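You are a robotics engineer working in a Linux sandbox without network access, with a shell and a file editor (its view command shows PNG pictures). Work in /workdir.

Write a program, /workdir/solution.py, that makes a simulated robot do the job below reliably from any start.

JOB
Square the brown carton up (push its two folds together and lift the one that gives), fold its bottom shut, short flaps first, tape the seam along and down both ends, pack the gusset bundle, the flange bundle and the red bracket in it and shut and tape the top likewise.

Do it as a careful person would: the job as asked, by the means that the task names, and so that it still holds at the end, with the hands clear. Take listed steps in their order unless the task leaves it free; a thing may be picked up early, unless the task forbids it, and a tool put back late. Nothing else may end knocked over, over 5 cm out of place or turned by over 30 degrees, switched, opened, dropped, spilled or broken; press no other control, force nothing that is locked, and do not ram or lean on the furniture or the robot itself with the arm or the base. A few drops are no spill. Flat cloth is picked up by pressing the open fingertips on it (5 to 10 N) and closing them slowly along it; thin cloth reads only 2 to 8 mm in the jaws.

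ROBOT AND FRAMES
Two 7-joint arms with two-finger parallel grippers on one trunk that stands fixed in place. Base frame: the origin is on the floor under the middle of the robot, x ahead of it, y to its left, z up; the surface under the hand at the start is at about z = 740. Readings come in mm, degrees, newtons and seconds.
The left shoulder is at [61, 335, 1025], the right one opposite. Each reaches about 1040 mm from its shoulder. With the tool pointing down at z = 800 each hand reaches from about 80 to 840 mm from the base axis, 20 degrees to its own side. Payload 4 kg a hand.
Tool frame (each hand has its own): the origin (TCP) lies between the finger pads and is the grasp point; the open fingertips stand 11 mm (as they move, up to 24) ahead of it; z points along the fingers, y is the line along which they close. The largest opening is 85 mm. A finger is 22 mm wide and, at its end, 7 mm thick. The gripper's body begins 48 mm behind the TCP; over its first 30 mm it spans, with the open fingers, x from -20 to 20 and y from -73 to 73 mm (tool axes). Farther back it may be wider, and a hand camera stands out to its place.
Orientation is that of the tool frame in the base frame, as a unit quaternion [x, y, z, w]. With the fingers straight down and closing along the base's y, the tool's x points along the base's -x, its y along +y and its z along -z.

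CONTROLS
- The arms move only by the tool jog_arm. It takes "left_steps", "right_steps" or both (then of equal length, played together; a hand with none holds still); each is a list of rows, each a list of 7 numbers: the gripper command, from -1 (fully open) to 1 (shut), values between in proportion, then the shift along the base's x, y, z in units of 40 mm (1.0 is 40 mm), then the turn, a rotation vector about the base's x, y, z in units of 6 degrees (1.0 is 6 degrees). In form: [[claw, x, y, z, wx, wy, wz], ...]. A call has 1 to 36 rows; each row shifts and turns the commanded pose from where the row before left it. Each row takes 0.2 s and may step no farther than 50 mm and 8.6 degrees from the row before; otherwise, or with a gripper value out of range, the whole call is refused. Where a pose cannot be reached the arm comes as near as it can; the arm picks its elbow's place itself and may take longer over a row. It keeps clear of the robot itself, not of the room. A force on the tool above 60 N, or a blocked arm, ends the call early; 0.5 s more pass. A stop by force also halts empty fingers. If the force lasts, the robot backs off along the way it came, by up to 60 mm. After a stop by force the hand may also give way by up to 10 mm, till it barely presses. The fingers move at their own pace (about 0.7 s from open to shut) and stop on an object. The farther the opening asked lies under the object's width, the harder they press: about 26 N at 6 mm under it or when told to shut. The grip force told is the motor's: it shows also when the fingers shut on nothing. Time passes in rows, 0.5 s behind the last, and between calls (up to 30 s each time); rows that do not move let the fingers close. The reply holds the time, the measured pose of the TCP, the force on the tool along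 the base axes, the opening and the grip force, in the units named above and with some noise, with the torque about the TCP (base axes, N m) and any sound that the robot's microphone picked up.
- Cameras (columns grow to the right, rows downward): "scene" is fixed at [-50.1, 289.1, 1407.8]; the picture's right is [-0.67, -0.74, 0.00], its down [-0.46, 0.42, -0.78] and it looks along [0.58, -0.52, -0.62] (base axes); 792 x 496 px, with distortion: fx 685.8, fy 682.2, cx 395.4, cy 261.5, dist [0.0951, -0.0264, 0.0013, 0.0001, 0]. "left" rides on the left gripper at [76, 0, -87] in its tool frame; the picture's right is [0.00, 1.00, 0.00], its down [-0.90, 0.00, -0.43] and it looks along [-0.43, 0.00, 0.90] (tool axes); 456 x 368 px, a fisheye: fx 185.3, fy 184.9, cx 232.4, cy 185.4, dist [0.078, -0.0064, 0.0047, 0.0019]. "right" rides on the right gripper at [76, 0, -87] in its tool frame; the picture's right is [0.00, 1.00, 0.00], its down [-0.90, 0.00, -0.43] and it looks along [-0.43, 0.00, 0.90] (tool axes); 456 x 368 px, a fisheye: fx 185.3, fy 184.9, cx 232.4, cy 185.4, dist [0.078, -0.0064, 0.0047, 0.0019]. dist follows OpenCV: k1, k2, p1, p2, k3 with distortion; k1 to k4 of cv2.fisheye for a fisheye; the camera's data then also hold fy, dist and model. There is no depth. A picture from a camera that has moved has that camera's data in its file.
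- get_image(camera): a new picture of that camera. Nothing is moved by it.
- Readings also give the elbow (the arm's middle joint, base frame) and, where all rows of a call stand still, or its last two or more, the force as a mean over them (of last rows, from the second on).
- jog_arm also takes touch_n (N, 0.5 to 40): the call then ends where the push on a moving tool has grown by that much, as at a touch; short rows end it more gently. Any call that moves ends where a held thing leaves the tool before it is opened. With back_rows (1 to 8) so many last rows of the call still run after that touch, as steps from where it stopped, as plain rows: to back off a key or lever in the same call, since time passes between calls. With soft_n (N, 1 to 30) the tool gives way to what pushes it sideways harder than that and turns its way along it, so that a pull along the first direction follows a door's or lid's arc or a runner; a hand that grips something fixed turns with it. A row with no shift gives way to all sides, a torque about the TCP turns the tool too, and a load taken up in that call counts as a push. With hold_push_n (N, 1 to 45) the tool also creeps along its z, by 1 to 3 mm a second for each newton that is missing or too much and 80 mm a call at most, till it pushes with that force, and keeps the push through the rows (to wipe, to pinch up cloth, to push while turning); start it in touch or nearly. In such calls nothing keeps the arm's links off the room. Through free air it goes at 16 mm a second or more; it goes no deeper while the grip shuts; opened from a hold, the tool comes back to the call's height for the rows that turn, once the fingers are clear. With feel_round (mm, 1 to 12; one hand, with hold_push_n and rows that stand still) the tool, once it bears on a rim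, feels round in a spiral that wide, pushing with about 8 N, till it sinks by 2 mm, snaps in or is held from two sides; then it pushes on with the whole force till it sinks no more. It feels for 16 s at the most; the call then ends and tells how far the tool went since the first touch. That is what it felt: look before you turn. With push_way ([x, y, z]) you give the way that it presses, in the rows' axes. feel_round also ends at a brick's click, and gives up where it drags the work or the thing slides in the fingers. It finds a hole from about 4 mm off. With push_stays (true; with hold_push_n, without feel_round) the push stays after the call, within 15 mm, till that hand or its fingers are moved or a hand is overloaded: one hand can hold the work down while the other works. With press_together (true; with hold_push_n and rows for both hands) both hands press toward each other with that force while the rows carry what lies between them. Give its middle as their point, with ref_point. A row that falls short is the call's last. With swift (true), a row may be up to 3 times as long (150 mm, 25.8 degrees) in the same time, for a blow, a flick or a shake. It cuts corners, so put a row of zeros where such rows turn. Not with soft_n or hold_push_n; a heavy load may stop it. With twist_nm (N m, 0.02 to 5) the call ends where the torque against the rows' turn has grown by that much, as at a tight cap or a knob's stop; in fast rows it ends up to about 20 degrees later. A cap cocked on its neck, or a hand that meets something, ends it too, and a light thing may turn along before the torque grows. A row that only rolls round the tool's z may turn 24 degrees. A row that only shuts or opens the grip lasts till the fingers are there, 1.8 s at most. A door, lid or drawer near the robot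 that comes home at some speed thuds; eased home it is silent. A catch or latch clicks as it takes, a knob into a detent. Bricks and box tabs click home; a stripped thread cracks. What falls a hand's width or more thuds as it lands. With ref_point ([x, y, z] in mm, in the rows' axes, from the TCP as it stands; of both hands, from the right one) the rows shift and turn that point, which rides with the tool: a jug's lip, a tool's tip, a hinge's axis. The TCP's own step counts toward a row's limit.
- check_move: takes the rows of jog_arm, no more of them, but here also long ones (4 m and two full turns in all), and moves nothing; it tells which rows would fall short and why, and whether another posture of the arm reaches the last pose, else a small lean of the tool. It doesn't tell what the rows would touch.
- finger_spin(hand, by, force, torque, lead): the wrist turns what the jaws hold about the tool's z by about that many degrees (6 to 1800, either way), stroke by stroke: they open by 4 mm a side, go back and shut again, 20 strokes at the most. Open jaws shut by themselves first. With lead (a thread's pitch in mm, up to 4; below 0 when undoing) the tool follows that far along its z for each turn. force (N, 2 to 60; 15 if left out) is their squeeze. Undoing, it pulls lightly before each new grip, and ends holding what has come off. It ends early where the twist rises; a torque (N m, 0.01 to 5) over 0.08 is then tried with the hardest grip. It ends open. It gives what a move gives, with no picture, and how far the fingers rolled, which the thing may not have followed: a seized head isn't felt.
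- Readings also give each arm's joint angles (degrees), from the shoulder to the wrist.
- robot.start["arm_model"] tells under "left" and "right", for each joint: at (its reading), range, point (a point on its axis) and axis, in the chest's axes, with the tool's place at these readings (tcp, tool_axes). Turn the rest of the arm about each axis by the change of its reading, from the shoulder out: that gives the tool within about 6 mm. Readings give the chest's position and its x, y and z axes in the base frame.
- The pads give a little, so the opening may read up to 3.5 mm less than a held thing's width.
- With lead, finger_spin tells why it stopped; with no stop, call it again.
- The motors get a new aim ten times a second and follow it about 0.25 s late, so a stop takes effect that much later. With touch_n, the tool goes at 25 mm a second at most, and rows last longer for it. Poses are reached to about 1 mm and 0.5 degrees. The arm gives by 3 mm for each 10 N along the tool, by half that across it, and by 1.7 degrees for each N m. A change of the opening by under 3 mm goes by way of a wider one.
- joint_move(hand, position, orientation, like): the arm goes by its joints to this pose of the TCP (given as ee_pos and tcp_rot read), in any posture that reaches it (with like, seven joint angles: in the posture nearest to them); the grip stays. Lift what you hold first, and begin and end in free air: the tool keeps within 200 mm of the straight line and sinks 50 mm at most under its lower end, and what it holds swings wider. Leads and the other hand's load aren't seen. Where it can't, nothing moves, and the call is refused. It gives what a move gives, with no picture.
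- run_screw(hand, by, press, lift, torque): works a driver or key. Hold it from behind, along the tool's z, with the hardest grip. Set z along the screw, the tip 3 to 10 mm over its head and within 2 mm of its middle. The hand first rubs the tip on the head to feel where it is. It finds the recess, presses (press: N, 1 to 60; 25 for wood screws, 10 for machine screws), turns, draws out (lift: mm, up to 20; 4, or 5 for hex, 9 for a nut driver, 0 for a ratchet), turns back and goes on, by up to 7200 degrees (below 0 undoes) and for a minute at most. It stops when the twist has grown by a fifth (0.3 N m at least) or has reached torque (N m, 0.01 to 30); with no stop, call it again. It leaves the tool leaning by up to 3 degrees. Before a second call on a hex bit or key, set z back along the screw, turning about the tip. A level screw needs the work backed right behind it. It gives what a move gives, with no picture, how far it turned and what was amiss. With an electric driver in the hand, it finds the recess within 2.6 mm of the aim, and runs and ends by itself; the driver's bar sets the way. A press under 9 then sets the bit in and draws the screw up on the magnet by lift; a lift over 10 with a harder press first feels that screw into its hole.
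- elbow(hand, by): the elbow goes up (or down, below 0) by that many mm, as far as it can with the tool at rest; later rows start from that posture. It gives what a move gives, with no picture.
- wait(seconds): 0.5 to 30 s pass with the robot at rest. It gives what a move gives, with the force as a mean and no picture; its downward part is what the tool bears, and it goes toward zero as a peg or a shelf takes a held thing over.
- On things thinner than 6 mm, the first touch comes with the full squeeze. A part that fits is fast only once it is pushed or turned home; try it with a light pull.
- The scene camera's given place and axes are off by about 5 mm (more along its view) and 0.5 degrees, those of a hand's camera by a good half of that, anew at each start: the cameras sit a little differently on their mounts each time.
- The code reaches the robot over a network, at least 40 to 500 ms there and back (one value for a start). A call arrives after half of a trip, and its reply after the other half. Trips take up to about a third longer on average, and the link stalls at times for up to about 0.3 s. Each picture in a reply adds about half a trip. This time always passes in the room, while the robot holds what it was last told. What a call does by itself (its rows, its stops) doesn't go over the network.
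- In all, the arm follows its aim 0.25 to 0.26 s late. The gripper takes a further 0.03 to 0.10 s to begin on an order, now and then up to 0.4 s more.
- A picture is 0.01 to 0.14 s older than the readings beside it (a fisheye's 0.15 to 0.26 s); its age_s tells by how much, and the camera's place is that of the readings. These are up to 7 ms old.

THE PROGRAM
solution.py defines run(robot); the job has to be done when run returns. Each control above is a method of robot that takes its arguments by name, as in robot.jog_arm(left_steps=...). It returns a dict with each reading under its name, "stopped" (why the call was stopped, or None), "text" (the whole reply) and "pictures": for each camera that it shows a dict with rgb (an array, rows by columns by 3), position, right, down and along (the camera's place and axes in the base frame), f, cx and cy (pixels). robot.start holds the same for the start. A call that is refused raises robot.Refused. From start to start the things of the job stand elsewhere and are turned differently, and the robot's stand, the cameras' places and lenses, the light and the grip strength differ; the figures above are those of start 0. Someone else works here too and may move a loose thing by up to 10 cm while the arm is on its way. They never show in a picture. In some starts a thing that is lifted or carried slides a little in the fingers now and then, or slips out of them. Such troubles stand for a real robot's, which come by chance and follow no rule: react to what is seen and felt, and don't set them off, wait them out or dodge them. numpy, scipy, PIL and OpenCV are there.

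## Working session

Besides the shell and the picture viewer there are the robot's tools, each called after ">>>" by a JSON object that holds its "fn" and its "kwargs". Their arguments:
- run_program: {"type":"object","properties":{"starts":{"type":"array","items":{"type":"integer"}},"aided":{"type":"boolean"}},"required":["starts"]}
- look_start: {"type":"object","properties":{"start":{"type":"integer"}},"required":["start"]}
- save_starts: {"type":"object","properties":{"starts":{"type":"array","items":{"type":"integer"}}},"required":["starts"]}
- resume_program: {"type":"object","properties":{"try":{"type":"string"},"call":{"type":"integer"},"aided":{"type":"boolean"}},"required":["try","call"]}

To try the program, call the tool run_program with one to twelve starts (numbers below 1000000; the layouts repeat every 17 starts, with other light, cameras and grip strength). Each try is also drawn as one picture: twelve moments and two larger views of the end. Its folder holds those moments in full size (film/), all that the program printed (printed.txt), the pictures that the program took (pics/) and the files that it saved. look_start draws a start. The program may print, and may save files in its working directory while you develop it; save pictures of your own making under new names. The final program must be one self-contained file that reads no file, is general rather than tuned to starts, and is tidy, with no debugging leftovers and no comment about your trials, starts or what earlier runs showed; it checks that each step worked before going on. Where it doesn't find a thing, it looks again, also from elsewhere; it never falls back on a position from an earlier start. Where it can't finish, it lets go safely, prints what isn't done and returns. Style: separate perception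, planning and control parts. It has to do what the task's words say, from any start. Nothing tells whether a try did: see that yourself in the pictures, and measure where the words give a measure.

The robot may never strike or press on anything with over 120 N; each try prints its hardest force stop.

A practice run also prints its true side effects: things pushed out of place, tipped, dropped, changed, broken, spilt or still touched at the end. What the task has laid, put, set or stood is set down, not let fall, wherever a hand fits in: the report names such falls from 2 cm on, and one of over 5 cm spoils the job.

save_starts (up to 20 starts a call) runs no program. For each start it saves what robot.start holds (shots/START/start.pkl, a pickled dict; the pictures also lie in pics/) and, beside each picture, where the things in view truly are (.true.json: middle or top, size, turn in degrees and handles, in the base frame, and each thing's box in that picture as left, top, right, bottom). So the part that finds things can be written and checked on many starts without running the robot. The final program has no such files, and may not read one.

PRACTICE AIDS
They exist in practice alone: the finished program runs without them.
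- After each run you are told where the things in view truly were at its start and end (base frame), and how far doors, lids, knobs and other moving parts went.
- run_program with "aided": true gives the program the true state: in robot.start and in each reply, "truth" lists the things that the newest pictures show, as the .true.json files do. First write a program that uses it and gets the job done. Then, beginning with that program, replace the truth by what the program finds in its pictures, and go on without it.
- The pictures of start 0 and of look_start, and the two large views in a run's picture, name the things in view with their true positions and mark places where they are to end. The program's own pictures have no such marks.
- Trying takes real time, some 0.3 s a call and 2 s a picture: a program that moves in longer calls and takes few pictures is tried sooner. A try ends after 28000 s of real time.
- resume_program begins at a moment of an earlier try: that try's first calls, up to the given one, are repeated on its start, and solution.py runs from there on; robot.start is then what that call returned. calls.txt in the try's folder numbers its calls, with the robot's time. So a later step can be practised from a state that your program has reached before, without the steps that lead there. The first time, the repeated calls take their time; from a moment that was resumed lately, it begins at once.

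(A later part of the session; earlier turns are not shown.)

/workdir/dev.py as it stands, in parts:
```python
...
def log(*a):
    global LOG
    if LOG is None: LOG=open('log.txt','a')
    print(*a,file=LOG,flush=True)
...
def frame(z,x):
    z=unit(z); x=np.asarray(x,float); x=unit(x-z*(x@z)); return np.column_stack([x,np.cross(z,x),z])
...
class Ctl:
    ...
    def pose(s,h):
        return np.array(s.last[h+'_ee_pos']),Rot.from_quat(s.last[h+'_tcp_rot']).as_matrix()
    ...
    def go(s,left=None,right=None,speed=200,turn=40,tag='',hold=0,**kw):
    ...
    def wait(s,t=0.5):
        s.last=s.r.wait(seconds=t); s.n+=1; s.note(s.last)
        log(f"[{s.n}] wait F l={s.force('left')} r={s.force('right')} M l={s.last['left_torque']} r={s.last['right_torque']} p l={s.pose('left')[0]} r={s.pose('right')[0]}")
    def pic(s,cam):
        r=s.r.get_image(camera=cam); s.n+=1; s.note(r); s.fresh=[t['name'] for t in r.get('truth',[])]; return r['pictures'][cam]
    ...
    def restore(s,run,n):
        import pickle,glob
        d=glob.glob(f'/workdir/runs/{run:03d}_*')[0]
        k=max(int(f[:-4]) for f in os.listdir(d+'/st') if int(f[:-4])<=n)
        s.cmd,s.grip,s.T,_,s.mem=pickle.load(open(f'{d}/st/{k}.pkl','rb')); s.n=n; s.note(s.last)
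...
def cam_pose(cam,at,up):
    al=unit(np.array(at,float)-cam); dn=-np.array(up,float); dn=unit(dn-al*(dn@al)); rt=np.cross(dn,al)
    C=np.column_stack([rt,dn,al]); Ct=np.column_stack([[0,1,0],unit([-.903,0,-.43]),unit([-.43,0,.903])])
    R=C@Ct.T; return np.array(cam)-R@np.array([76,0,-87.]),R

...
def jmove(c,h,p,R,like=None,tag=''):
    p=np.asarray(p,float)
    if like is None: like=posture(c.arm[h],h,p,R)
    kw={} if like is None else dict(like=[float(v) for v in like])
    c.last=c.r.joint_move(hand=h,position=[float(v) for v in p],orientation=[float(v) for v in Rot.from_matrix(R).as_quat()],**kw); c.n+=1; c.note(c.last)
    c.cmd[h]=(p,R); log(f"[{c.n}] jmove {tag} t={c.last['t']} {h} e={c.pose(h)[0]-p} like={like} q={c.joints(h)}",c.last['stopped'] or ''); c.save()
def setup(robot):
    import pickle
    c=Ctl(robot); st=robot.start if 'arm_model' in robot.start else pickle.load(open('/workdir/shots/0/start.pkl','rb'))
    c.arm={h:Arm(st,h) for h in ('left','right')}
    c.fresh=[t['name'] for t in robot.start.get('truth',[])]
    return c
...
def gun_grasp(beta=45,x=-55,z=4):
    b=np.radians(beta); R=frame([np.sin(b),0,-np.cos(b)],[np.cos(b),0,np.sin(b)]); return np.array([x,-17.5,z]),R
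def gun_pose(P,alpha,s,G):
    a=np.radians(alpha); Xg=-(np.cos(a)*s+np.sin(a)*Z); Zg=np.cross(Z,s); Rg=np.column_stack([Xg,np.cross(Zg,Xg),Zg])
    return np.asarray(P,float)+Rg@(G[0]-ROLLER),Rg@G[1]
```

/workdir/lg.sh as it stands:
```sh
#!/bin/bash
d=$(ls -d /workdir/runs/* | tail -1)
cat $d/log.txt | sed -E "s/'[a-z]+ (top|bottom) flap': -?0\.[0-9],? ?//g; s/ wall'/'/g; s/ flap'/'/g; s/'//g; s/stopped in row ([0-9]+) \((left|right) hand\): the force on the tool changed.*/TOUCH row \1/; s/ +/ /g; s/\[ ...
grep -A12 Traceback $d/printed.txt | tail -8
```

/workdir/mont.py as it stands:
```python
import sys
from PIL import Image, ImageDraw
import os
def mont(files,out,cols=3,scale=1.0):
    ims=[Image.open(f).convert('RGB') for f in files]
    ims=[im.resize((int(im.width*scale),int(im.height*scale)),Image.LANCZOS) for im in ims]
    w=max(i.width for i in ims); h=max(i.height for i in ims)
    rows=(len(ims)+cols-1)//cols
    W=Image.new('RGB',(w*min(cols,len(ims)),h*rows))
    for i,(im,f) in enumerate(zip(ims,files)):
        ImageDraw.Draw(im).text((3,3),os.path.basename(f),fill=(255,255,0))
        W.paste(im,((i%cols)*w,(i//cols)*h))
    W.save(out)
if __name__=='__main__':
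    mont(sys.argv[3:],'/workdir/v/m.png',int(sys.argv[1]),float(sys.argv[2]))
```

View /workdir/v/m.png

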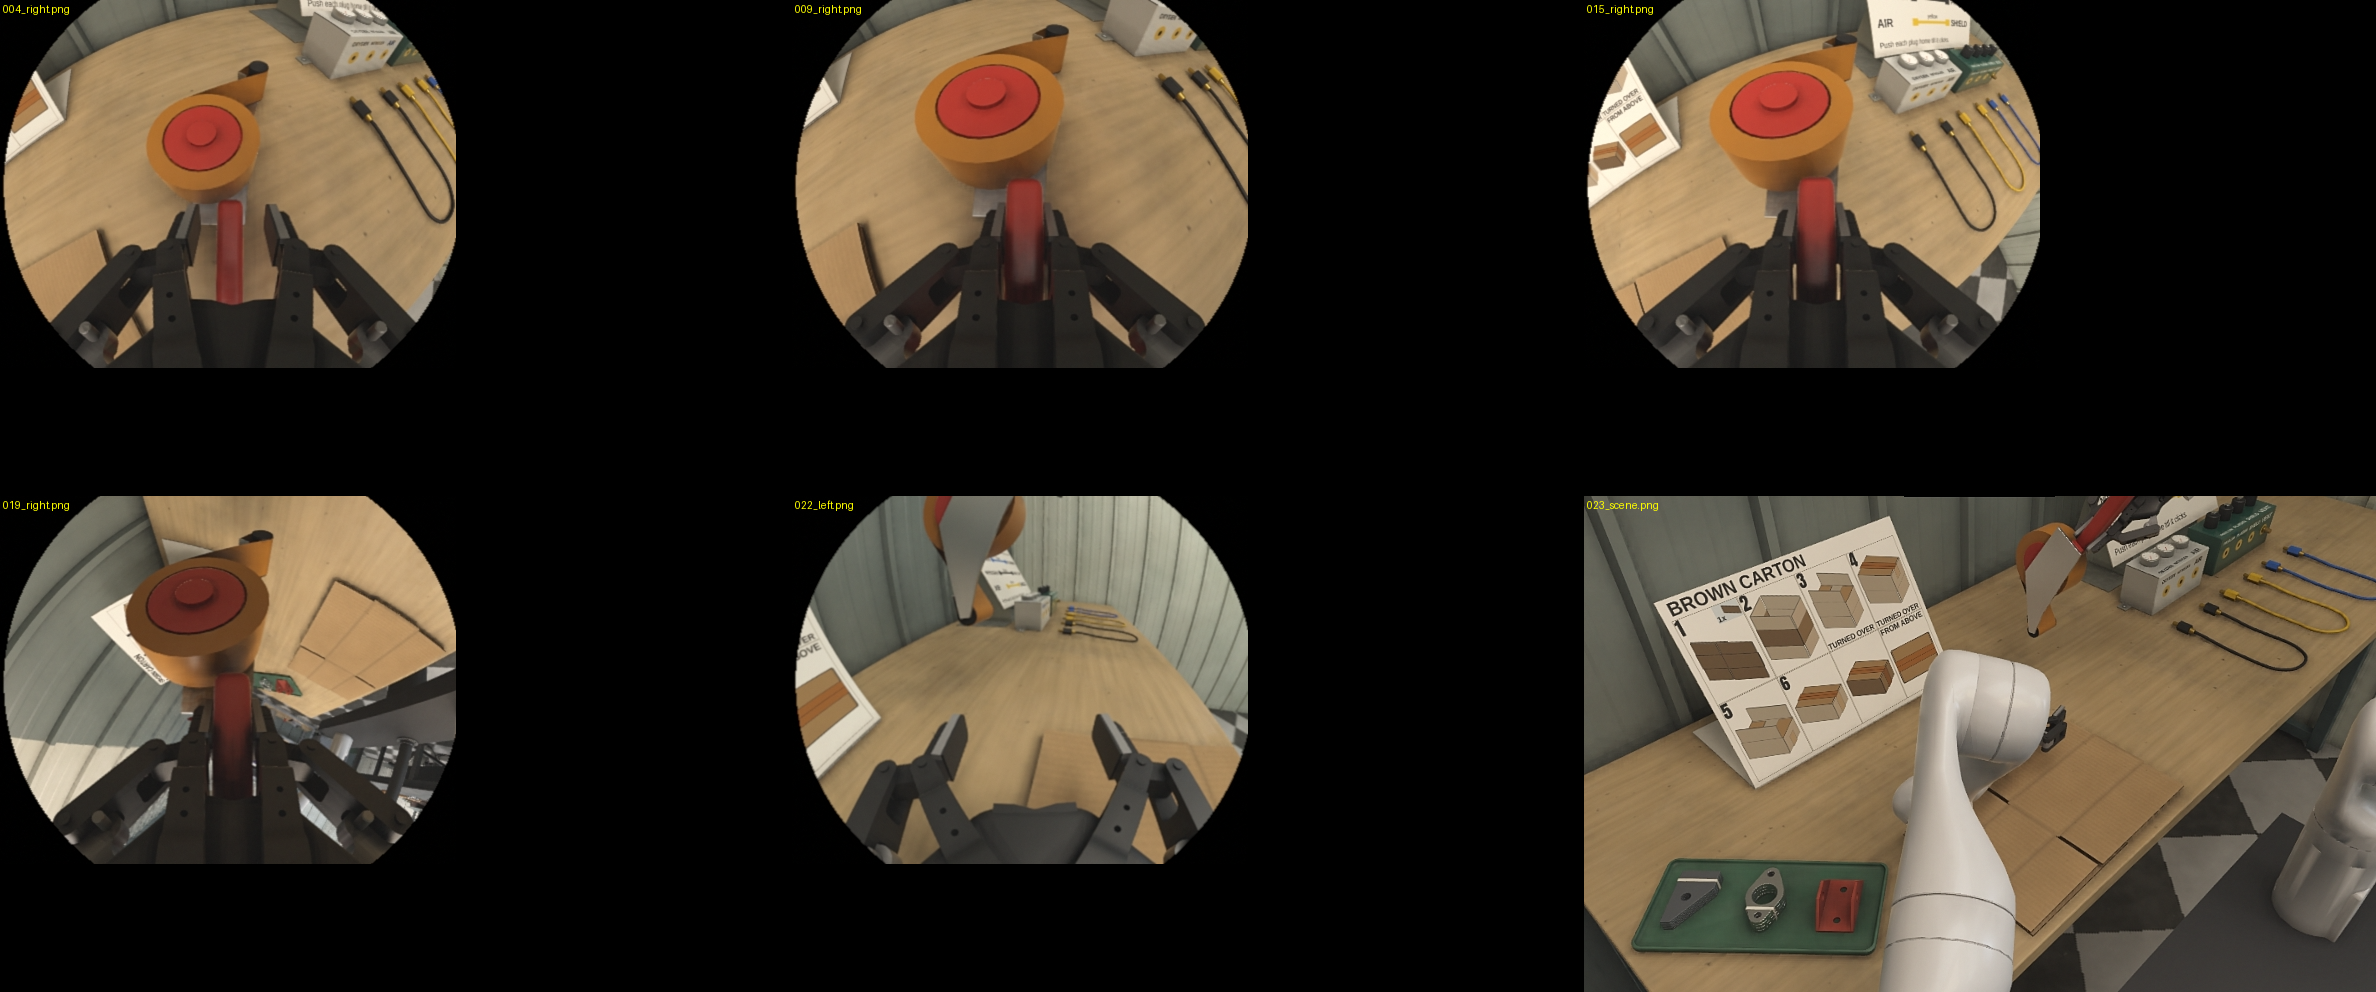

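```bash
cd /workdir; cat > solution.py <<'EOF'
import sys; sys.path.insert(0,'/workdir')
from dev import *
def run(robot):
    c=setup(robot); c.restore(8,18)
    G=gun_grasp(49); s=-X
    def pics(): c.pic('left'); c.pic('right')
    P=np.array([640,-470,775.])
    c.go(right=gun_pose(P,60,s,G),speed=100,turn=25,hold=3); c.wait(1)
    P[2]=735
    c.go(right=gun_pose(P,60,s,G),touch_n=2.5,tag='touch'); c.wait(1); pics()
    P=c.pose('right')[0]-gun_pose([0,0,0],60,s,G)[0]; log('P',P)
    for dz in (2,4,6):
        c.go(right=gun_pose(P-Z*dz,60,s,G),speed=20,hold=3,tag=f'press {dz}')
    pics()
    for k in range(1,7):
        c.go(right=gun_pose(P-Z*6+s*k*15,60,s,G),speed=30,hold=3,tag=f'roll {k}')
        if k in (2,6): pics()
    P=P+s*90
    for k in range(1,5):
        c.go(right=gun_pose(P+Z*k*10+s*k*10,60,s,G),speed=30,hold=3,tag=f'lift {k}')
    pics()
    P=P+Z*40+s*40
    for a in (80,100,115,130,140,150):
        c.go(right=gun_pose(P,a,s,G),speed=60,turn=20,hold=3,tag=f'alpha {a}'); pics()
    c.go(right=gun_pose(P+Z*30+s*30,150,s,G),speed=30,turn=20,hold=3,tag=f'pull'); pics()
EOF
```

```text
(no output)
```

>>> {"fn": "resume_program", "kwargs": {"try": "008_start2", "call": 18, "aided": true}}

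```text
start 2: the program ran to its end; ended at 89 s after 48 calls; force stops 0; side effects: pc gun is still touched; picture: runs/009_start2/film.png
truly, at the start (base frame, mm): brown carton middle [411.0, -141.0, 742.0], turned -89.0 degrees; gusset bundle middle [633.0, 238.0, 754.0], turned 133.0 degrees; brown carton inside top [368.0, -142.0, 818.0], turned -89.0 degrees; flange bundle middle [563.0, 174.0, 757.0], turned 133.0 degrees; red bracket middle [493.0, 109.0, 763.0], turned 133.0 degrees; green goods tray middle [563.0, 174.0, 745.0], turned 133.0 degrees; brown carton back top flap middle [500.0, -289.0, 751.0], turned to 0.0 degrees (shut 90.0, open 0.0); brown carton back wall middle [414.0, -291.0, 751.0], turned to 178.0 degrees (shut 90.0, open 0.0); brown carton front top flap middle [497.0, -139.0, 742.0], turned to 0.0 degrees (shut 90.0, open 0.0); brown carton left top flap middle [492.0, -104.0, 748.0], turned to 0.0 degrees (shut 90.0, open 0.0); brown carton back bottom flap middle [328.0, -293.0, 751.0], turned to 0.0 degrees (shut 90.0, open 0.0); brown carton left wall middle [410.0, -106.0, 748.0], turned to 2.0 degrees (shut 90.0, open 0.0); brown carton front bottom flap middle [324.0, -143.0, 742.0], turned to 0.0 degrees (shut 90.0, open 0.0); brown carton left bottom flap middle [327.0, -108.0, 748.0], turned to 0.0 degrees (shut 90.0, open 0.0); red tape gun middle [526.0, -538.0, 769.0], turned -27.0 degrees
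truly, at the end (base frame, mm): gusset bundle middle [633.0, 238.0, 754.0], turned 133.0 degrees; brown carton inside top [368.0, -142.0, 818.0], turned -89.0 degrees; flange bundle middle [563.0, 174.0, 757.0], turned 133.0 degrees; red bracket middle [493.0, 109.0, 763.0], turned 133.0 degrees; brown carton back top flap middle [500.0, -289.0, 751.0], turned to 0.0 degrees (shut 90.0, open 0.0); red tape gun middle [583.0, -466.0, 869.0], turned -179.0 degrees; brown carton right wall middle [415.0, -326.0, 744.0], turned to 2.0 degrees (shut 90.0, open 0.0); brown carton back wall middle [414.0, -291.0, 751.0], turned to 178.0 degrees (shut 90.0, open 0.0); brown carton front top flap middle [497.0, -139.0, 742.0], turned to 0.0 degrees (shut 90.0, open 0.0); brown carton right bottom flap middle [332.0, -328.0, 744.0], turned to -0.0 degrees (shut 90.0, open 0.0); brown carton back bottom flap middle [328.0, -293.0, 751.0], turned to 0.0 degrees (shut 90.0, open 0.0); brown carton left top flap middle [492.0, -104.0, 748.0], turned to 0.0 degrees (shut 90.0, open 0.0); brown carton left wall middle [410.0, -106.0, 748.0], turned to 2.0 degrees (shut 90.0, open 0.0); brown carton front bottom flap middle [324.0, -143.0, 742.0], turned to 0.0 degrees (shut 90.0, open 0.0); brown carton left bottom flap middle [327.0, -108.0, 748.0], turned to 0.0 degrees (shut 90.0, open 0.0); carton leaflet middle [857.0, -141.0, 873.0], turned -90.0 degrees
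truly, parts that move: brown carton back top flap turns from 90 (shut) to 0 (open) degrees: 0 at the start, 0 to 0 on the way, 0 at the end; brown carton back wall turns from 90 (shut) to 0 (open) degrees: 178 at the start, 178 to 178 on the way, 178 at the end; brown carton front top flap turns from 90 (shut) to 0 (open) degrees: 0 at the start, 0 to 0 on the way, 0 at the end; brown carton left top flap turns from 90 (shut) to 0 (open) degrees: 0 at the start, 0 to 0 on the way, 0 at the end; brown carton back bottom flap turns from 90 (shut) to 0 (open) degrees: 0 at the start, 0 to 0 on the way, 0 at the end; brown carton left wall turns from 90 (shut) to 0 (open) degrees: 2 at the start, 2 to 2 on the way, 2 at the end; brown carton front bottom flap turns from 90 (shut) to 0 (open) degrees: 0 at the start, 0 to 0 on the way, 0 at the end; brown carton left bottom flap turns from 90 (shut) to 0 (open) degrees: 0 at the start, 0 to 0 on the way, 0 at the end
```

```bash
cd /workdir; ./lg.sh 200 ;  d=$(ls -d runs/* | tail -1); python3 mont.py 4 .9 $(ls $d/pics/*_left.png | tail -12) 
```

```text
[19] t=49.5 | r p=[570. -473.9 961.9] e=[-0.3 0.1 0.2] er=0.2 F=[0. 0.2 -4.5] M=[-0.03, 0.26, 0.0] op=22.1 gf=22.9 
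[20] wait F l=[0. -0.3 0.4] r=[0.1 0.3 -3.9] M l=[0.02, 0.03, -0.02] r=[-0.02, 0.23, 0.0] p l=[540.9 -325.7 815.1] r=[570. -473.9 961.9]
[21] touch t=53.0 | r p=[569.4 -473.1 939.6] e=[-0.9 0.9 17.9] er=0.3 F=[-0.1 0.3 -1.2] M=[0.03, 0.1, 0.01] op=22.1 gf=24.0 RESYNC TOUCH row 1
[22] wait F l=[0.2 -0.2 0.9] r=[-0.4 -0.6 -3.1] M l=[0.0, 0.0, -0.02] r=[0.02, 0.11, 0.01] p l=[540.9 -325.6 815.1] r=[569.4 -473.3 939.6]
P [639.1 -469.3 752.9]
[25] press 2 t=56.3 | r p=[568.8 -474. 939.2] e=[-0.6 -0.7 1.6] er=0.7 F=[-0.1 0.9 2.1] M=[0.01, -0.13, 0.01] op=22.1 gf=24.0 
[26] press 4 t=57.6 | r p=[568.9 -474. 939. ] e=[-0.5 -0.7 3.4] er=0.9 F=[-0.4 0.1 4.9] M=[0.01, -0.2, 0.01] op=22.1 gf=23.7 
[27] press 6 t=59.0 | r p=[569.3 -473.9 938.2] e=[-0.1 -0.6 4.6] er=1.2 F=[0. 0.3 7.1] M=[0.0, -0.34, 0.01] op=22.1 gf=24.2 
[30] roll 1 t=61.1 | r p=[555.7 -475.3 937.4] e=[1.3 -2. 3.8] er=1.8 F=[1.3 -0.3 5.6] M=[0.04, -0.65, 0.0] op=22.1 gf=24.0 
[31] roll 2 t=62.9 | r p=[540.8 -473.8 937.3] e=[1.4 -0.5 3.7] er=1.9 F=[0.3 0.2 5.9] M=[0.05, -0.66, -0.04] op=22.1 gf=23.9 
[34] roll 3 t=64.9 | r p=[526.9 -474.5 937.3] e=[2.5 -1.2 3.7] er=1.9 F=[1.1 0.5 6.3] M=[0.07, -0.76, 0.0] op=22.1 gf=24.3 
[35] roll 4 t=66.7 | r p=[510.4 -474. 937. ] e=[1. -0.7 3.4] er=2.0 F=[0.4 0. 5.8] M=[0.07, -0.75, -0.01] op=22.1 gf=23.8 
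[36] roll 5 t=68.5 | r p=[495.7 -474. 937.2] e=[1.3 -0.7 3.6] er=1.9 F=[1.3 -0.5 6.2] M=[0.07, -0.72, -0.03] op=22.1 gf=23.8 
[37] roll 6 t=70.3 | r p=[480.6 -473.5 937.5] e=[1.2 -0.2 3.9] er=1.8 F=[1.2 0.8 5.8] M=[0.06, -0.67, 0.02] op=22.1 gf=23.9 
[40] lift 1 t=72.6 | r p=[470. -473.7 949.2] e=[0.6 -0.4 -0.4] er=0.2 F=[-0.3 -0.1 -3.5] M=[-0.04, 0.25, -0.03] op=22.1 gf=23.9 
[41] lift 2 t=74.4 | r p=[460. -474.5 958. ] e=[0.6 -1.2 -1.6] er=0.1 F=[-0.2 -0.2 -4.6] M=[0.0, 0.25, 0.0] op=22.1 gf=23.9 
[42] lift 3 t=76.2 | r p=[449.4 -473.9 967.8] e=[0. -0.6 -1.8] er=0.1 F=[-0.1 0.2 -4.2] M=[-0.08, 0.22, 0.0] op=22.1 gf=23.7 
[43] lift 4 t=78.0 | r p=[439.5 -473.3 978.6] e=[0.1 0. -1. ] er=0.2 F=[0. -1.4 -4.3] M=[-0.04, 0.25, 0.02] op=22.1 gf=23.9 
[46] alpha 80 t=80.6 | r p=[507. -475. 992.5] e=[-0.4 -1.7 0.3] er=0.7 F=[-0.4 0.1 0. ] M=[0.02, 0.16, -0.01] op=22.1 gf=24.2 
[49] alpha 100 t=83.3 | r p=[576.6 -474.7 979.8] e=[0.9 -1.4 -0.9] er=0.4 F=[-0.4 0. -2.6] M=[-0.01, 0.17, 0.04] op=22.1 gf=23.8 
[52] alpha 115 t=84.8 | r p=[596.7 -473. 970.6] e=[-25.3 0.3 13.5] er=8.6 F=[-0.4 -0.2 -3.2] M=[0.0, 0.06, 0.01] op=22.1 gf=23.5 RESYNC 
[55] alpha 130 t=85.8 | r p=[598.3 -473.9 969.4] e=[-62.4 -0.6 47.2] er=22.9 F=[-0.1 -0.2 -2. ] M=[-0.02, 0.07, 0.0] op=22.1 gf=23.5 RESYNC 
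[58] alpha 140 t=86.9 | r p=[598. -473.1 968.7] e=[-82.8 0.2 74.7] er=32.7 F=[-0.2 0.3 -0.8] M=[0.0, 0.2, 0.01] op=22.1 gf=23.8 RESYNC 
[61] alpha 150 t=88.0 | r p=[598.1 -472.3 967.6] e=[-97.6 1. 105. ] er=41.9 F=[0.3 -0.1 0. ] M=[0.0, 0.37, -0.01] op=22.1 gf=23.5 RESYNC 
[64] pull t=89.0 | r p=[597.5 -472. 966.8] e=[-68.2 1.3 74.2] er=41.5 F=[0.7 -0.1 2.4] M=[0.1, 0.47, -0.01] op=22.1 gf=23.9 RESYNC 
```

View /workdir/v/m.png

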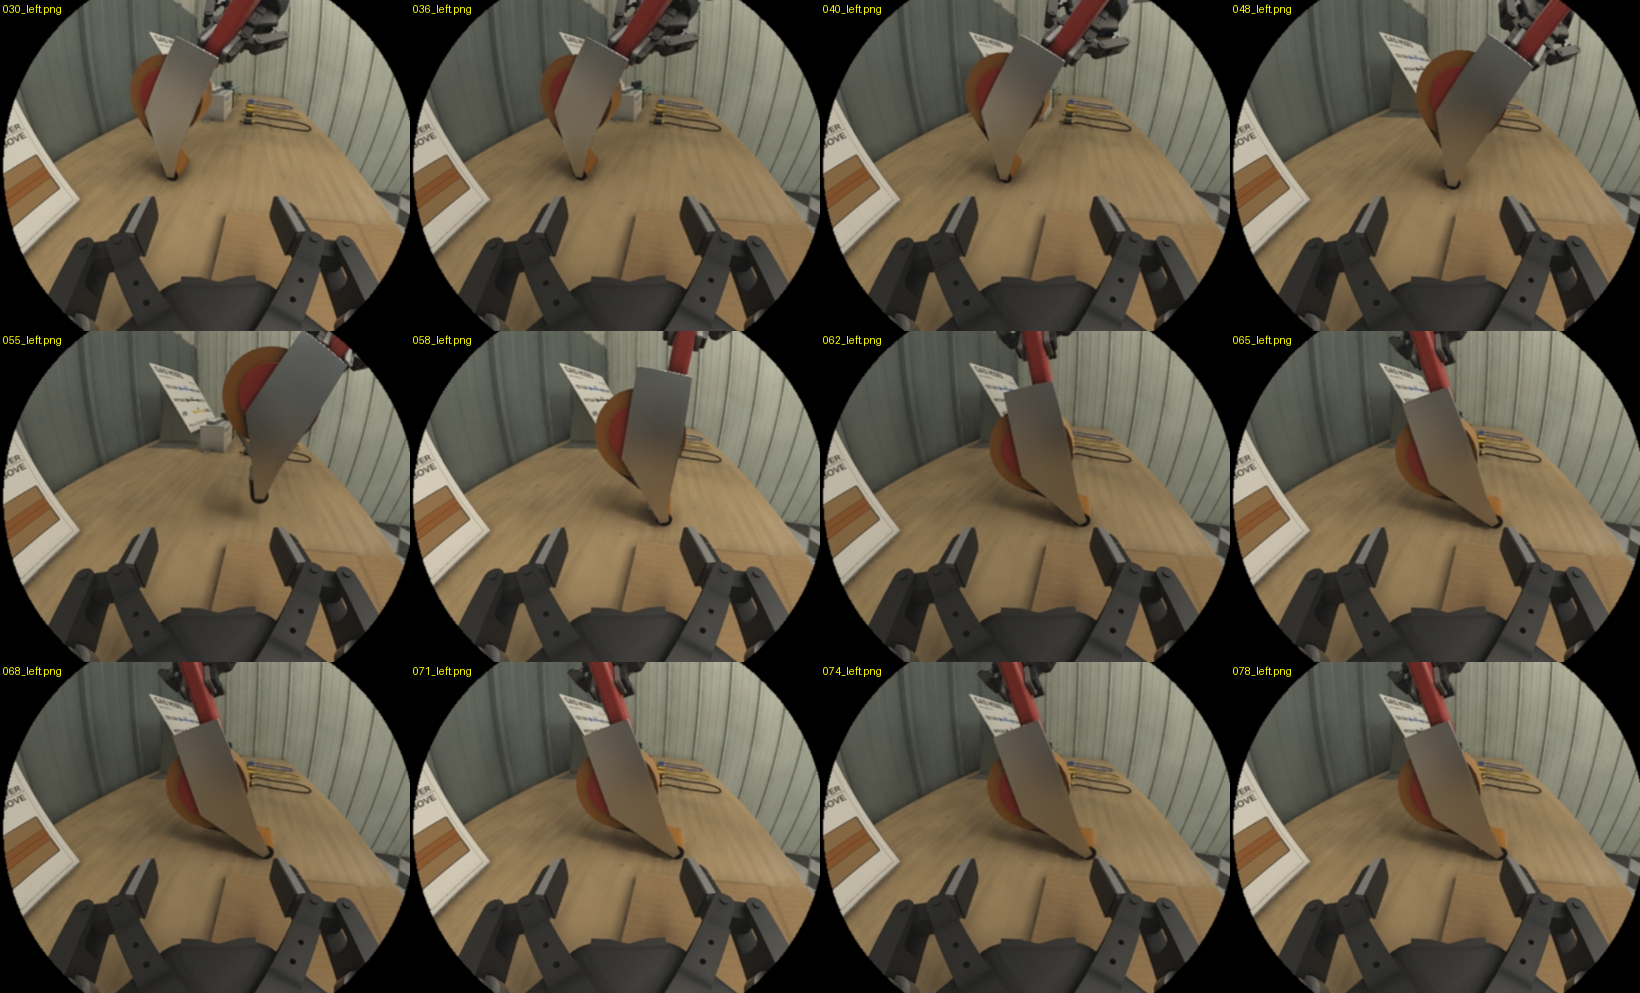

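```bash
cd /workdir; d=runs/009_start2; python3 mont.py 4 .8 $(ls $d/pics/*_right.png | tail -11 | head -8); cat $d/calls.txt | sed -n '40,52p' | paste -s
```

```text
40 72.6 s jog_arm	41 74.4 s jog_arm	42 76.2 s jog_arm	43 78.0 s jog_arm	44 78.1 s get_image	45 78.2 s get_image	46 80.6 s jog_arm	47 80.7 s get_image	48 80.9 s get_image	49 83.3 s jog_arm	50 83.4 s get_image	51 83.5 s get_image	52 84.8 s jog_arm
```

View /workdir/v/m.png

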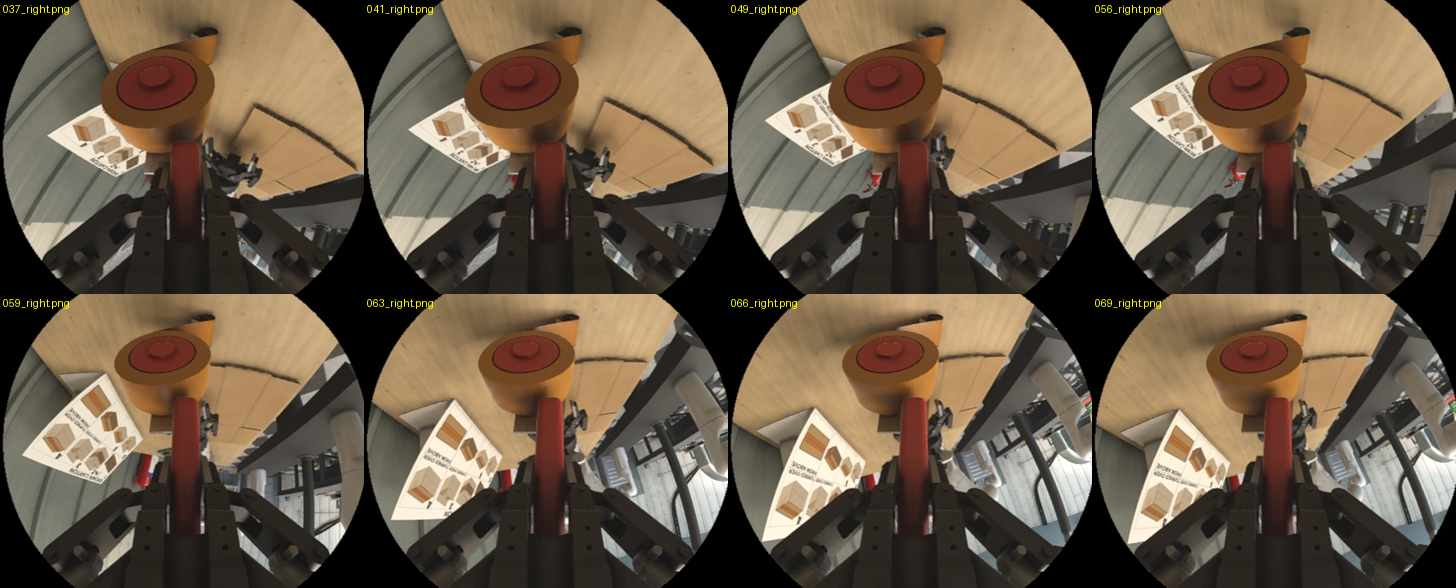

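```bash
cd /workdir; cat > solution.py <<'EOF'
import sys; sys.path.insert(0,'/workdir')
from dev import *
def run(robot):
    c=setup(robot); c.restore(8,15)
    G=gun_grasp(49); s=-X
    def pics(): c.pic('left'); c.pic('right'); 
    RL=frame([0,-1,-1],[0,-1,1])
    jmove(c,'left',[440,-170,850],RL)
    c.go(left=([440,-170,790],RL)); c.go(left=([440,-170,740],RL),touch_n=3); c.go(left=(c.cmd['left'][0]-Z*8,))
    A=60
    P=np.array([515,-330,790.])
    c.go(right=gun_pose(P,A,s,G),speed=100,turn=25,hold=3); c.wait(1)
    P[2]=735
    c.go(right=gun_pose(P,A,s,G),touch_n=2.5,tag='touch'); c.wait(1); pics()
    P=c.pose('right')[0]-gun_pose([0,0,0],A,s,G)[0]; log('P',P)
    for dz in (2,4,6):
        c.go(right=gun_pose(P-Z*dz,A,s,G),speed=20,hold=3,tag=f'press {dz}')
    pics()
    for k in range(1,7):
        c.go(right=gun_pose(P-Z*6+s*k*15,A,s,G),speed=30,hold=3,tag=f'roll {k}')
        if k in (2,6): pics()
    P=P+s*90
    for k in range(1,4):
        c.go(right=gun_pose(P+Z*k*10+s*k*10,A,s,G),speed=30,hold=3,tag=f'lift {k}')
    pics()
    P=P+Z*30+s*30
    for a in (80,100,115,130,140,150):
        c.go(right=[gun_pose(P,b,s,G) for b in np.linspace(A,a,5)[1:]],speed=60,turn=20,hold=3,tag=f'alpha {a}'); pics(); A=a
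    c.go(right=gun_pose(P+Z*30+s*30,150,s,G),speed=30,turn=20,hold=3,tag=f'pull'); pics()
EOF
```

```text
(no output)
```

>>> {"fn": "resume_program", "kwargs": {"try": "008_start2", "call": 15, "aided": true}}

```text
start 2: the program ran to its end; ended at 93 s after 51 calls; force stops 0; side effects: pc carton left is still touched; pc carton left top is still touched; pc gun is still touched; picture: runs/010_start2/film.png
truly, at the start (base frame, mm): brown carton middle [411.0, -141.0, 742.0], turned -89.0 degrees; gusset bundle middle [633.0, 238.0, 754.0], turned 133.0 degrees; brown carton inside top [368.0, -142.0, 818.0], turned -89.0 degrees; flange bundle middle [563.0, 174.0, 757.0], turned 133.0 degrees; red bracket middle [493.0, 109.0, 763.0], turned 133.0 degrees; green goods tray middle [563.0, 174.0, 745.0], turned 133.0 degrees; brown carton back top flap middle [500.0, -289.0, 751.0], turned to 0.0 degrees (shut 90.0, open 0.0); brown carton back wall middle [414.0, -291.0, 751.0], turned to 178.0 degrees (shut 90.0, open 0.0); brown carton front top flap middle [497.0, -139.0, 742.0], turned to 0.0 degrees (shut 90.0, open 0.0); brown carton left top flap middle [492.0, -104.0, 748.0], turned to 0.0 degrees (shut 90.0, open 0.0); brown carton back bottom flap middle [328.0, -293.0, 751.0], turned to 0.0 degrees (shut 90.0, open 0.0); brown carton left wall middle [410.0, -106.0, 748.0], turned to 2.0 degrees (shut 90.0, open 0.0); brown carton front bottom flap middle [324.0, -143.0, 742.0], turned to 0.0 degrees (shut 90.0, open 0.0); brown carton left bottom flap middle [327.0, -108.0, 748.0], turned to 0.0 degrees (shut 90.0, open 0.0); red tape gun middle [526.0, -538.0, 769.0], turned -27.0 degrees
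truly, at the end (base frame, mm): brown carton middle [411.0, -142.0, 742.0], turned -89.0 degrees; brown carton inside top [369.0, -142.0, 818.0], turned -89.0 degrees; flange bundle middle [563.0, 174.0, 757.0], turned 133.0 degrees; red bracket middle [493.0, 109.0, 763.0], turned 133.0 degrees; brown carton front top flap middle [497.0, -140.0, 742.0], turned to 0.0 degrees (shut 90.0, open 0.0); brown carton left wall middle [410.0, -106.0, 748.0], turned to 2.0 degrees (shut 90.0, open 0.0); brown carton left top flap middle [492.0, -105.0, 748.0], turned to 0.4 degrees (shut 90.0, open 0.0); red tape gun middle [528.0, -331.0, 852.0], turned -178.0 degrees; brown carton front bottom flap middle [324.0, -143.0, 742.0], turned to 0.0 degrees (shut 90.0, open 0.0); brown carton back wall middle [414.0, -291.0, 751.0], turned to 178.0 degrees (shut 90.0, open 0.0); brown carton left bottom flap middle [328.0, -108.0, 748.0], turned to 0.0 degrees (shut 90.0, open 0.0); brown carton back top flap middle [500.0, -290.0, 751.0], turned to 0.4 degrees (shut 90.0, open 0.0); brown carton right wall middle [415.0, -327.0, 744.0], turned to 2.0 degrees (shut 90.0, open 0.0); brown carton right top flap middle [497.0, -325.0, 744.0], turned to 0.0 degrees (shut 90.0, open 0.0); brown carton back bottom flap middle [328.0, -293.0, 751.0], turned to 0.0 degrees (shut 90.0, open 0.0); brown carton right bottom flap middle [332.0, -328.0, 744.0], turned to 0.0 degrees (shut 90.0, open 0.0)
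truly, parts that move: brown carton back top flap turns from 90 (shut) to 0 (open) degrees: 0 at the start, 0 to 0.5 on the way, 0.4 at the end; brown carton back wall turns from 90 (shut) to 0 (open) degrees: 178 at the start, 178 to 178 on the way, 178 at the end; brown carton front top flap turns from 90 (shut) to 0 (open) degrees: 0 at the start, 0 to 0 on the way, 0 at the end; brown carton left top flap turns from 90 (shut) to 0 (open) degrees: 0 at the start, 0 to 0.4 on the way, 0.4 at the end; brown carton back bottom flap turns from 90 (shut) to 0 (open) degrees: 0 at the start, 0 to 0 on the way, 0 at the end; brown carton left wall turns from 90 (shut) to 0 (open) degrees: 2 at the start, 2 to 2 on the way, 2 at the end; brown carton front bottom flap turns from 90 (shut) to 0 (open) degrees: 0 at the start, 0 to 0 on the way, 0 at the end; brown carton left bottom flap turns from 90 (shut) to 0 (open) degrees: 0 at the start, 0 to 0 on the way, 0 at the end
```

```bash
cd /workdir; ./lg.sh 200 | grep -v wait | sed -E 's/ (op|gf|t)=[0-9.]+//g';  d=$(ls -d runs/* | tail -1); python3 mont.py 4 .9 $(ls $d/pics/*_left.png | tail -12) 
```

```text
[16] jmove left e=[0.2 0.1 -0.5] like=[8.5 54.9 -46.5 99.9 -7. 8.9 65.9] q=[8.4 55.1 -46.7 100.1 -6. 8.5 65.4] 
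[17] | l p=[440.5 -170.4 789.7] e=[0.5 -0.4 -0.3] er=0.2 F=[0.4 -0.1 -1.4] M=[-0.01, 0.01, 0.01] 
[18] | l p=[440.5 -169.9 767.6] e=[0.5 0.1 27.6] er=0.4 F=[0.2 0.4 0.9] M=[0.0, 0.03, -0.01] RESYNC TOUCH row 2
[19] | l p=[440.3 -170.1 767.1] e=[-0.2 -0.2 7.5] er=0.4 F=[-0.6 3.1 12.2] M=[0.0, 0.16, 0.0] 
[20] | r p=[444.4 -332.5 976.7] e=[-0.9 1.5 0. ] er=0.2 F=[0.9 0.6 -3.9] M=[-0.03, 0.24, 0.03] 
[22] touch | r p=[444.8 -332.4 951.3] e=[-0.5 1.6 29.6] er=0.3 F=[-0.6 0.4 -2.3] M=[0.04, 0.09, 0.03] RESYNC TOUCH row 2
P [514.6 -328.5 764.7]
[26] press 2 | r p=[444.5 -333.4 950.1] e=[-0.4 -0.9 0.7] er=0.6 F=[1.5 0.4 0.6] M=[0.05, -0.11, -0.02] 
[27] press 4 | r p=[444.4 -333.8 949. ] e=[-0.5 -1.3 1.6] er=0.7 F=[-0.1 -0.4 2.4] M=[0.08, -0.19, 0.0] 
[28] press 6 | r p=[444.6 -333.2 948.2] e=[-0.3 -0.7 2.8] er=1.0 F=[-1.2 -0.4 4.1] M=[-0.02, -0.31, -0.03] 
[31] roll 1 | r p=[430.2 -332.8 947.6] e=[0.3 -0.3 2.2] er=1.6 F=[1. -0.7 4.3] M=[0.06, -0.59, -0.04] 
[32] roll 2 | r p=[415. -333.4 947.9] e=[0.1 -0.9 2.5] er=1.4 F=[1.6 0.3 4.2] M=[0.07, -0.58, 0.0] 
[35] roll 3 | r p=[400.1 -333.3 948. ] e=[0.2 -0.8 2.6] er=1.3 F=[0.6 -0.8 3.6] M=[0.04, -0.47, -0.04] 
[36] roll 4 | r p=[384.1 -333.3 948.4] e=[-0.8 -0.8 3. ] er=1.2 F=[-0.1 -0.6 4.1] M=[0.03, -0.41, -0.04] 
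[37] roll 5 | r p=[370.2 -334.3 948. ] e=[0.3 -1.8 2.6] er=1.4 F=[0.7 -0.5 3.6] M=[0.02, -0.53, -0.04] 
[38] roll 6 | r p=[354.9 -334. 948.1] e=[0. -1.5 2.7] er=1.3 F=[1.3 -0.1 4.7] M=[0.04, -0.52, -0.04] 
[41] lift 1 | r p=[344.9 -333.6 962.3] e=[0. -1.1 0.9] er=0.2 F=[0. 0.3 -4.9] M=[-0.02, 0.22, 0.0] 
[42] lift 2 | r p=[334.7 -333.5 971.6] e=[-0.2 -1. 0.2] er=0.1 F=[-0.2 0.4 -4.1] M=[-0.02, 0.26, -0.02] 
[43] lift 3 | r p=[326. -333.5 981. ] e=[1.1 -1. -0.4] er=0.1 F=[0.5 -0.4 -4. ] M=[-0.02, 0.26, -0.01] 
[46] alpha 80 | r p=[392.8 -332.5 992.7] e=[-0.1 0. -1.3] er=0.2 F=[0.9 0. -4.2] M=[-0.02, 0.12, 0.03] 
[49] alpha 100 | r p=[461.1 -332.9 983.3] e=[-0.1 -0.4 0.8] er=0.2 F=[-0.4 0.3 -4.4] M=[0.02, 0.02, 0.0] 
[52] alpha 115 | r p=[507.9 -332.9 958.6] e=[0.4 -0.4 -0.3] er=0.2 F=[1. -0.4 -4.2] M=[0.01, -0.08, 0.04] 
[55] alpha 130 | r p=[546.7 -332.8 923.6] e=[0.5 -0.3 -0.4] er=0.3 F=[-1. 0.5 -4.2] M=[0.0, -0.2, 0.03] 
[58] alpha 140 | r p=[560.1 -333.2 907.1] e=[-6.2 -0.7 11.3] er=3.9 F=[0.3 0.2 -4.4] M=[0.02, -0.19, 0.01] 
[61] alpha 150 | r p=[559.6 -332.4 905.4] e=[-21.6 0.1 41. ] er=13.4 F=[-0.5 0.1 -4. ] M=[0.03, -0.2, -0.02] RESYNC 
[64] pull | r p=[557.9 -332. 904.4] e=[6.7 0.5 10. ] er=13.4 F=[0.4 0.1 -3.7] M=[-0.01, -0.15, -0.01] RESYNC 
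```

View /workdir/v/m.png

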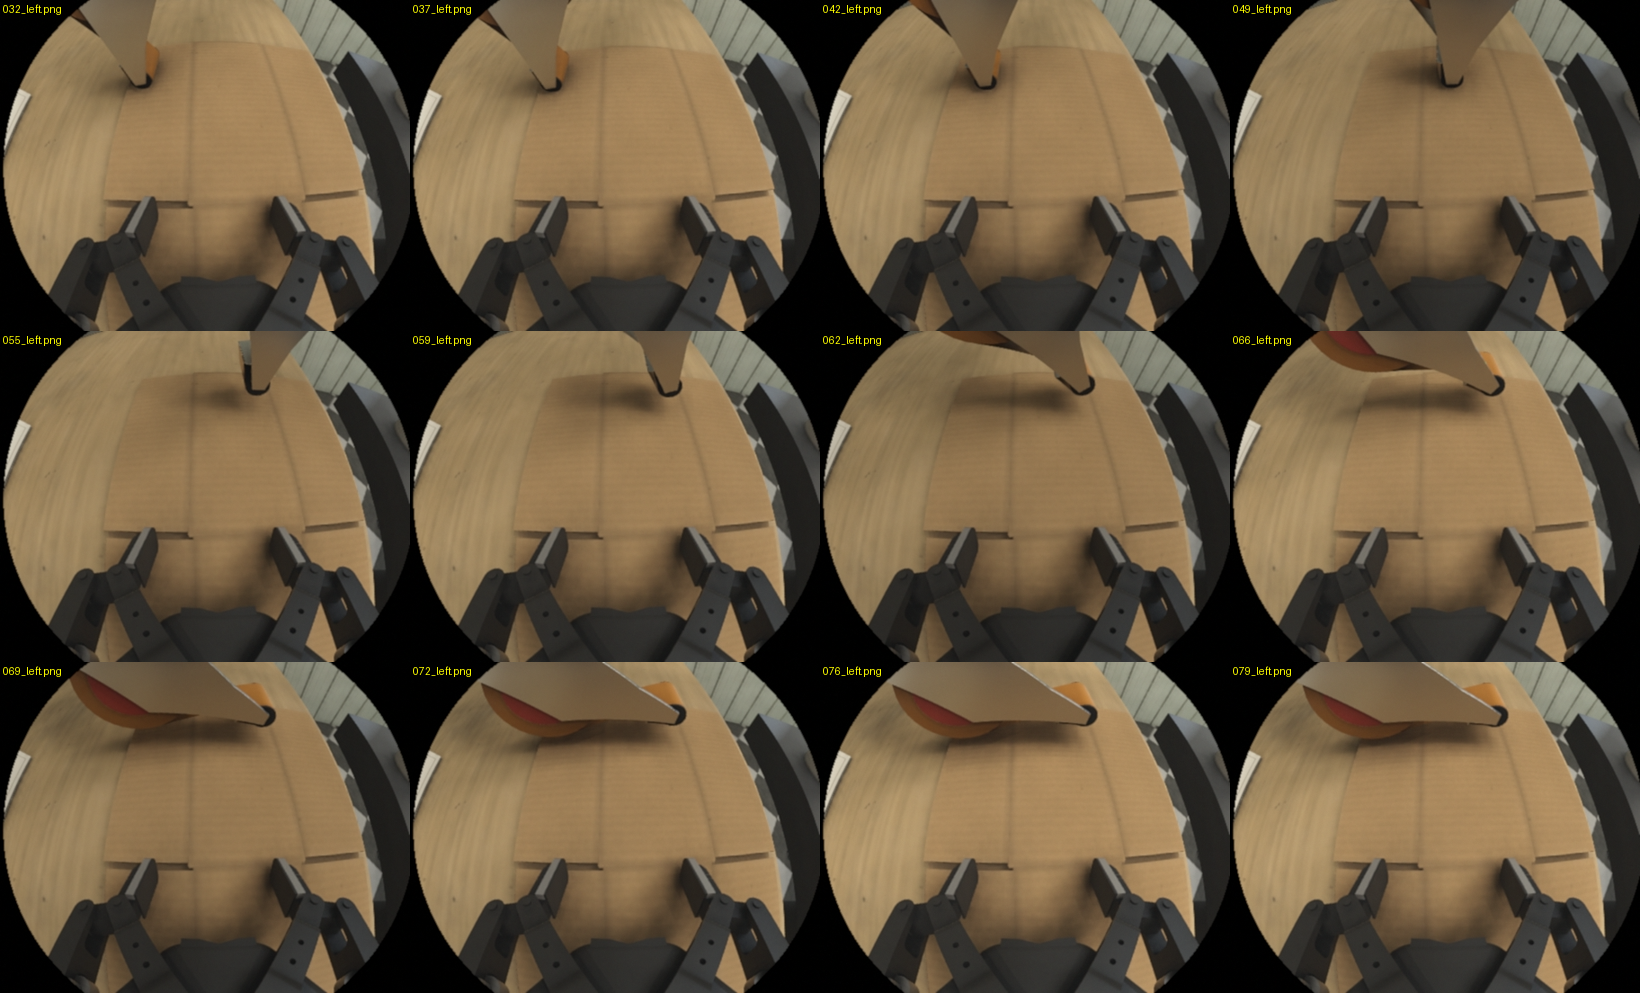

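```bash
cd /workdir; cat > solution.py <<'EOF'
import sys; sys.path.insert(0,'/workdir')
from dev import *
def run(robot):
    c=setup(robot); c.restore(8,15)
    G=gun_grasp(49); s=-X
    def pics(): c.pic('left')
    pl,Rl=cam_pose(np.array([420,110,900.]),[410,-70,720],[0,0,1])
    jmove(c,'left',pl,Rl)
    for A,dz in ((60,12),(90,8),(110,8),(128,8)):
        P=np.array([440,-108,790.])
        c.go(right=gun_pose(P+Z*30,A,s,G),speed=100,turn=25,hold=3)
        c.go(right=gun_pose(P,A,s,G),speed=100,turn=25,hold=3)
        P[2]=735
        c.go(right=gun_pose(P,A,s,G),touch_n=2.5,tag=f'touch {A}')
        P=c.pose('right')[0]-gun_pose([0,0,0],A,s,G)[0]; log('P',P)
        c.go(right=gun_pose(P-Z*dz,A,s,G),speed=20,hold=3,tag=f'press {dz}')
        for k in range(1,4):
            c.go(right=gun_pose(P-Z*dz+s*k*20,A,s,G),speed=30,hold=3,tag=f'roll {k}')
        pics()
        c.go(right=gun_pose(P+Z*25+s*70,A,s,G),speed=30,hold=3,tag=f'lift')
        pics()
EOF
```

```text
(no output)
```

>>> {"fn": "resume_program", "kwargs": {"try": "008_start2", "call": 15, "aided": true}}

```text
start 2: the program ran to its end; ended at 104 s after 41 calls; force stops 0; side effects: pc gun is still touched; picture: runs/011_start2/film.png
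truly, at the start (base frame, mm): brown carton middle [411.0, -141.0, 742.0], turned -89.0 degrees; gusset bundle middle [633.0, 238.0, 754.0], turned 133.0 degrees; brown carton inside top [368.0, -142.0, 818.0], turned -89.0 degrees; flange bundle middle [563.0, 174.0, 757.0], turned 133.0 degrees; red bracket middle [493.0, 109.0, 763.0], turned 133.0 degrees; green goods tray middle [563.0, 174.0, 745.0], turned 133.0 degrees; brown carton back top flap middle [500.0, -289.0, 751.0], turned to 0.0 degrees (shut 90.0, open 0.0); brown carton back wall middle [414.0, -291.0, 751.0], turned to 178.0 degrees (shut 90.0, open 0.0); brown carton front top flap middle [497.0, -139.0, 742.0], turned to 0.0 degrees (shut 90.0, open 0.0); brown carton left top flap middle [492.0, -104.0, 748.0], turned to 0.0 degrees (shut 90.0, open 0.0); brown carton back bottom flap middle [328.0, -293.0, 751.0], turned to 0.0 degrees (shut 90.0, open 0.0); brown carton left wall middle [410.0, -106.0, 748.0], turned to 2.0 degrees (shut 90.0, open 0.0); brown carton front bottom flap middle [324.0, -143.0, 742.0], turned to 0.0 degrees (shut 90.0, open 0.0); brown carton left bottom flap middle [327.0, -108.0, 748.0], turned to 0.0 degrees (shut 90.0, open 0.0); red tape gun middle [526.0, -538.0, 769.0], turned -27.0 degrees
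truly, at the end (base frame, mm): brown carton middle [410.0, -141.0, 742.0], turned -89.0 degrees; gusset bundle middle [633.0, 238.0, 754.0], turned 133.0 degrees; brown carton inside top [368.0, -142.0, 818.0], turned -89.0 degrees; flange bundle middle [563.0, 174.0, 757.0], turned 133.0 degrees; red bracket middle [493.0, 109.0, 763.0], turned 133.0 degrees; red tape gun middle [490.0, -112.0, 869.0], turned -176.0 degrees; brown carton left wall middle [409.0, -106.0, 748.0], turned to 2.0 degrees (shut 90.0, open 0.0); brown carton left top flap middle [492.0, -104.0, 748.0], turned to 0.0 degrees (shut 90.0, open 0.0); brown carton front top flap middle [497.0, -139.0, 742.0], turned to 0.1 degrees (shut 90.0, open 0.0); brown carton left bottom flap middle [327.0, -108.0, 748.0], turned to 0.0 degrees (shut 90.0, open 0.0); green goods tray middle [563.0, 174.0, 745.0], turned 133.0 degrees; brown carton front bottom flap middle [324.0, -143.0, 742.0], turned to 0.1 degrees (shut 90.0, open 0.0); brown carton back top flap middle [500.0, -289.0, 751.0], turned to 0.0 degrees (shut 90.0, open 0.0); brown carton back wall middle [414.0, -291.0, 751.0], turned to 178.0 degrees (shut 90.0, open 0.0); brown carton back bottom flap middle [327.0, -293.0, 751.0], turned to 0.0 degrees (shut 90.0, open 0.0); carton leaflet middle [857.0, -141.0, 873.0], turned -90.0 degrees
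truly, parts that move: brown carton back top flap turns from 90 (shut) to 0 (open) degrees: 0 at the start, 0 to 0 on the way, 0 at the end; brown carton back wall turns from 90 (shut) to 0 (open) degrees: 178 at the start, 178 to 178 on the way, 178 at the end; brown carton front top flap turns from 90 (shut) to 0 (open) degrees: 0 at the start, 0 to 0.1 on the way, 0.1 at the end; brown carton left top flap turns from 90 (shut) to 0 (open) degrees: 0 at the start, 0 to 0 on the way, 0 at the end; brown carton back bottom flap turns from 90 (shut) to 0 (open) degrees: 0 at the start, 0 to 0 on the way, 0 at the end; brown carton left wall turns from 90 (shut) to 0 (open) degrees: 2 at the start, 2 to 2 on the way, 2 at the end; brown carton front bottom flap turns from 90 (shut) to 0 (open) degrees: 0 at the start, 0 to 0.1 on the way, 0.1 at the end; brown carton left bottom flap turns from 90 (shut) to 0 (open) degrees: 0 at the start, 0 to 0 on the way, 0 at the end
```

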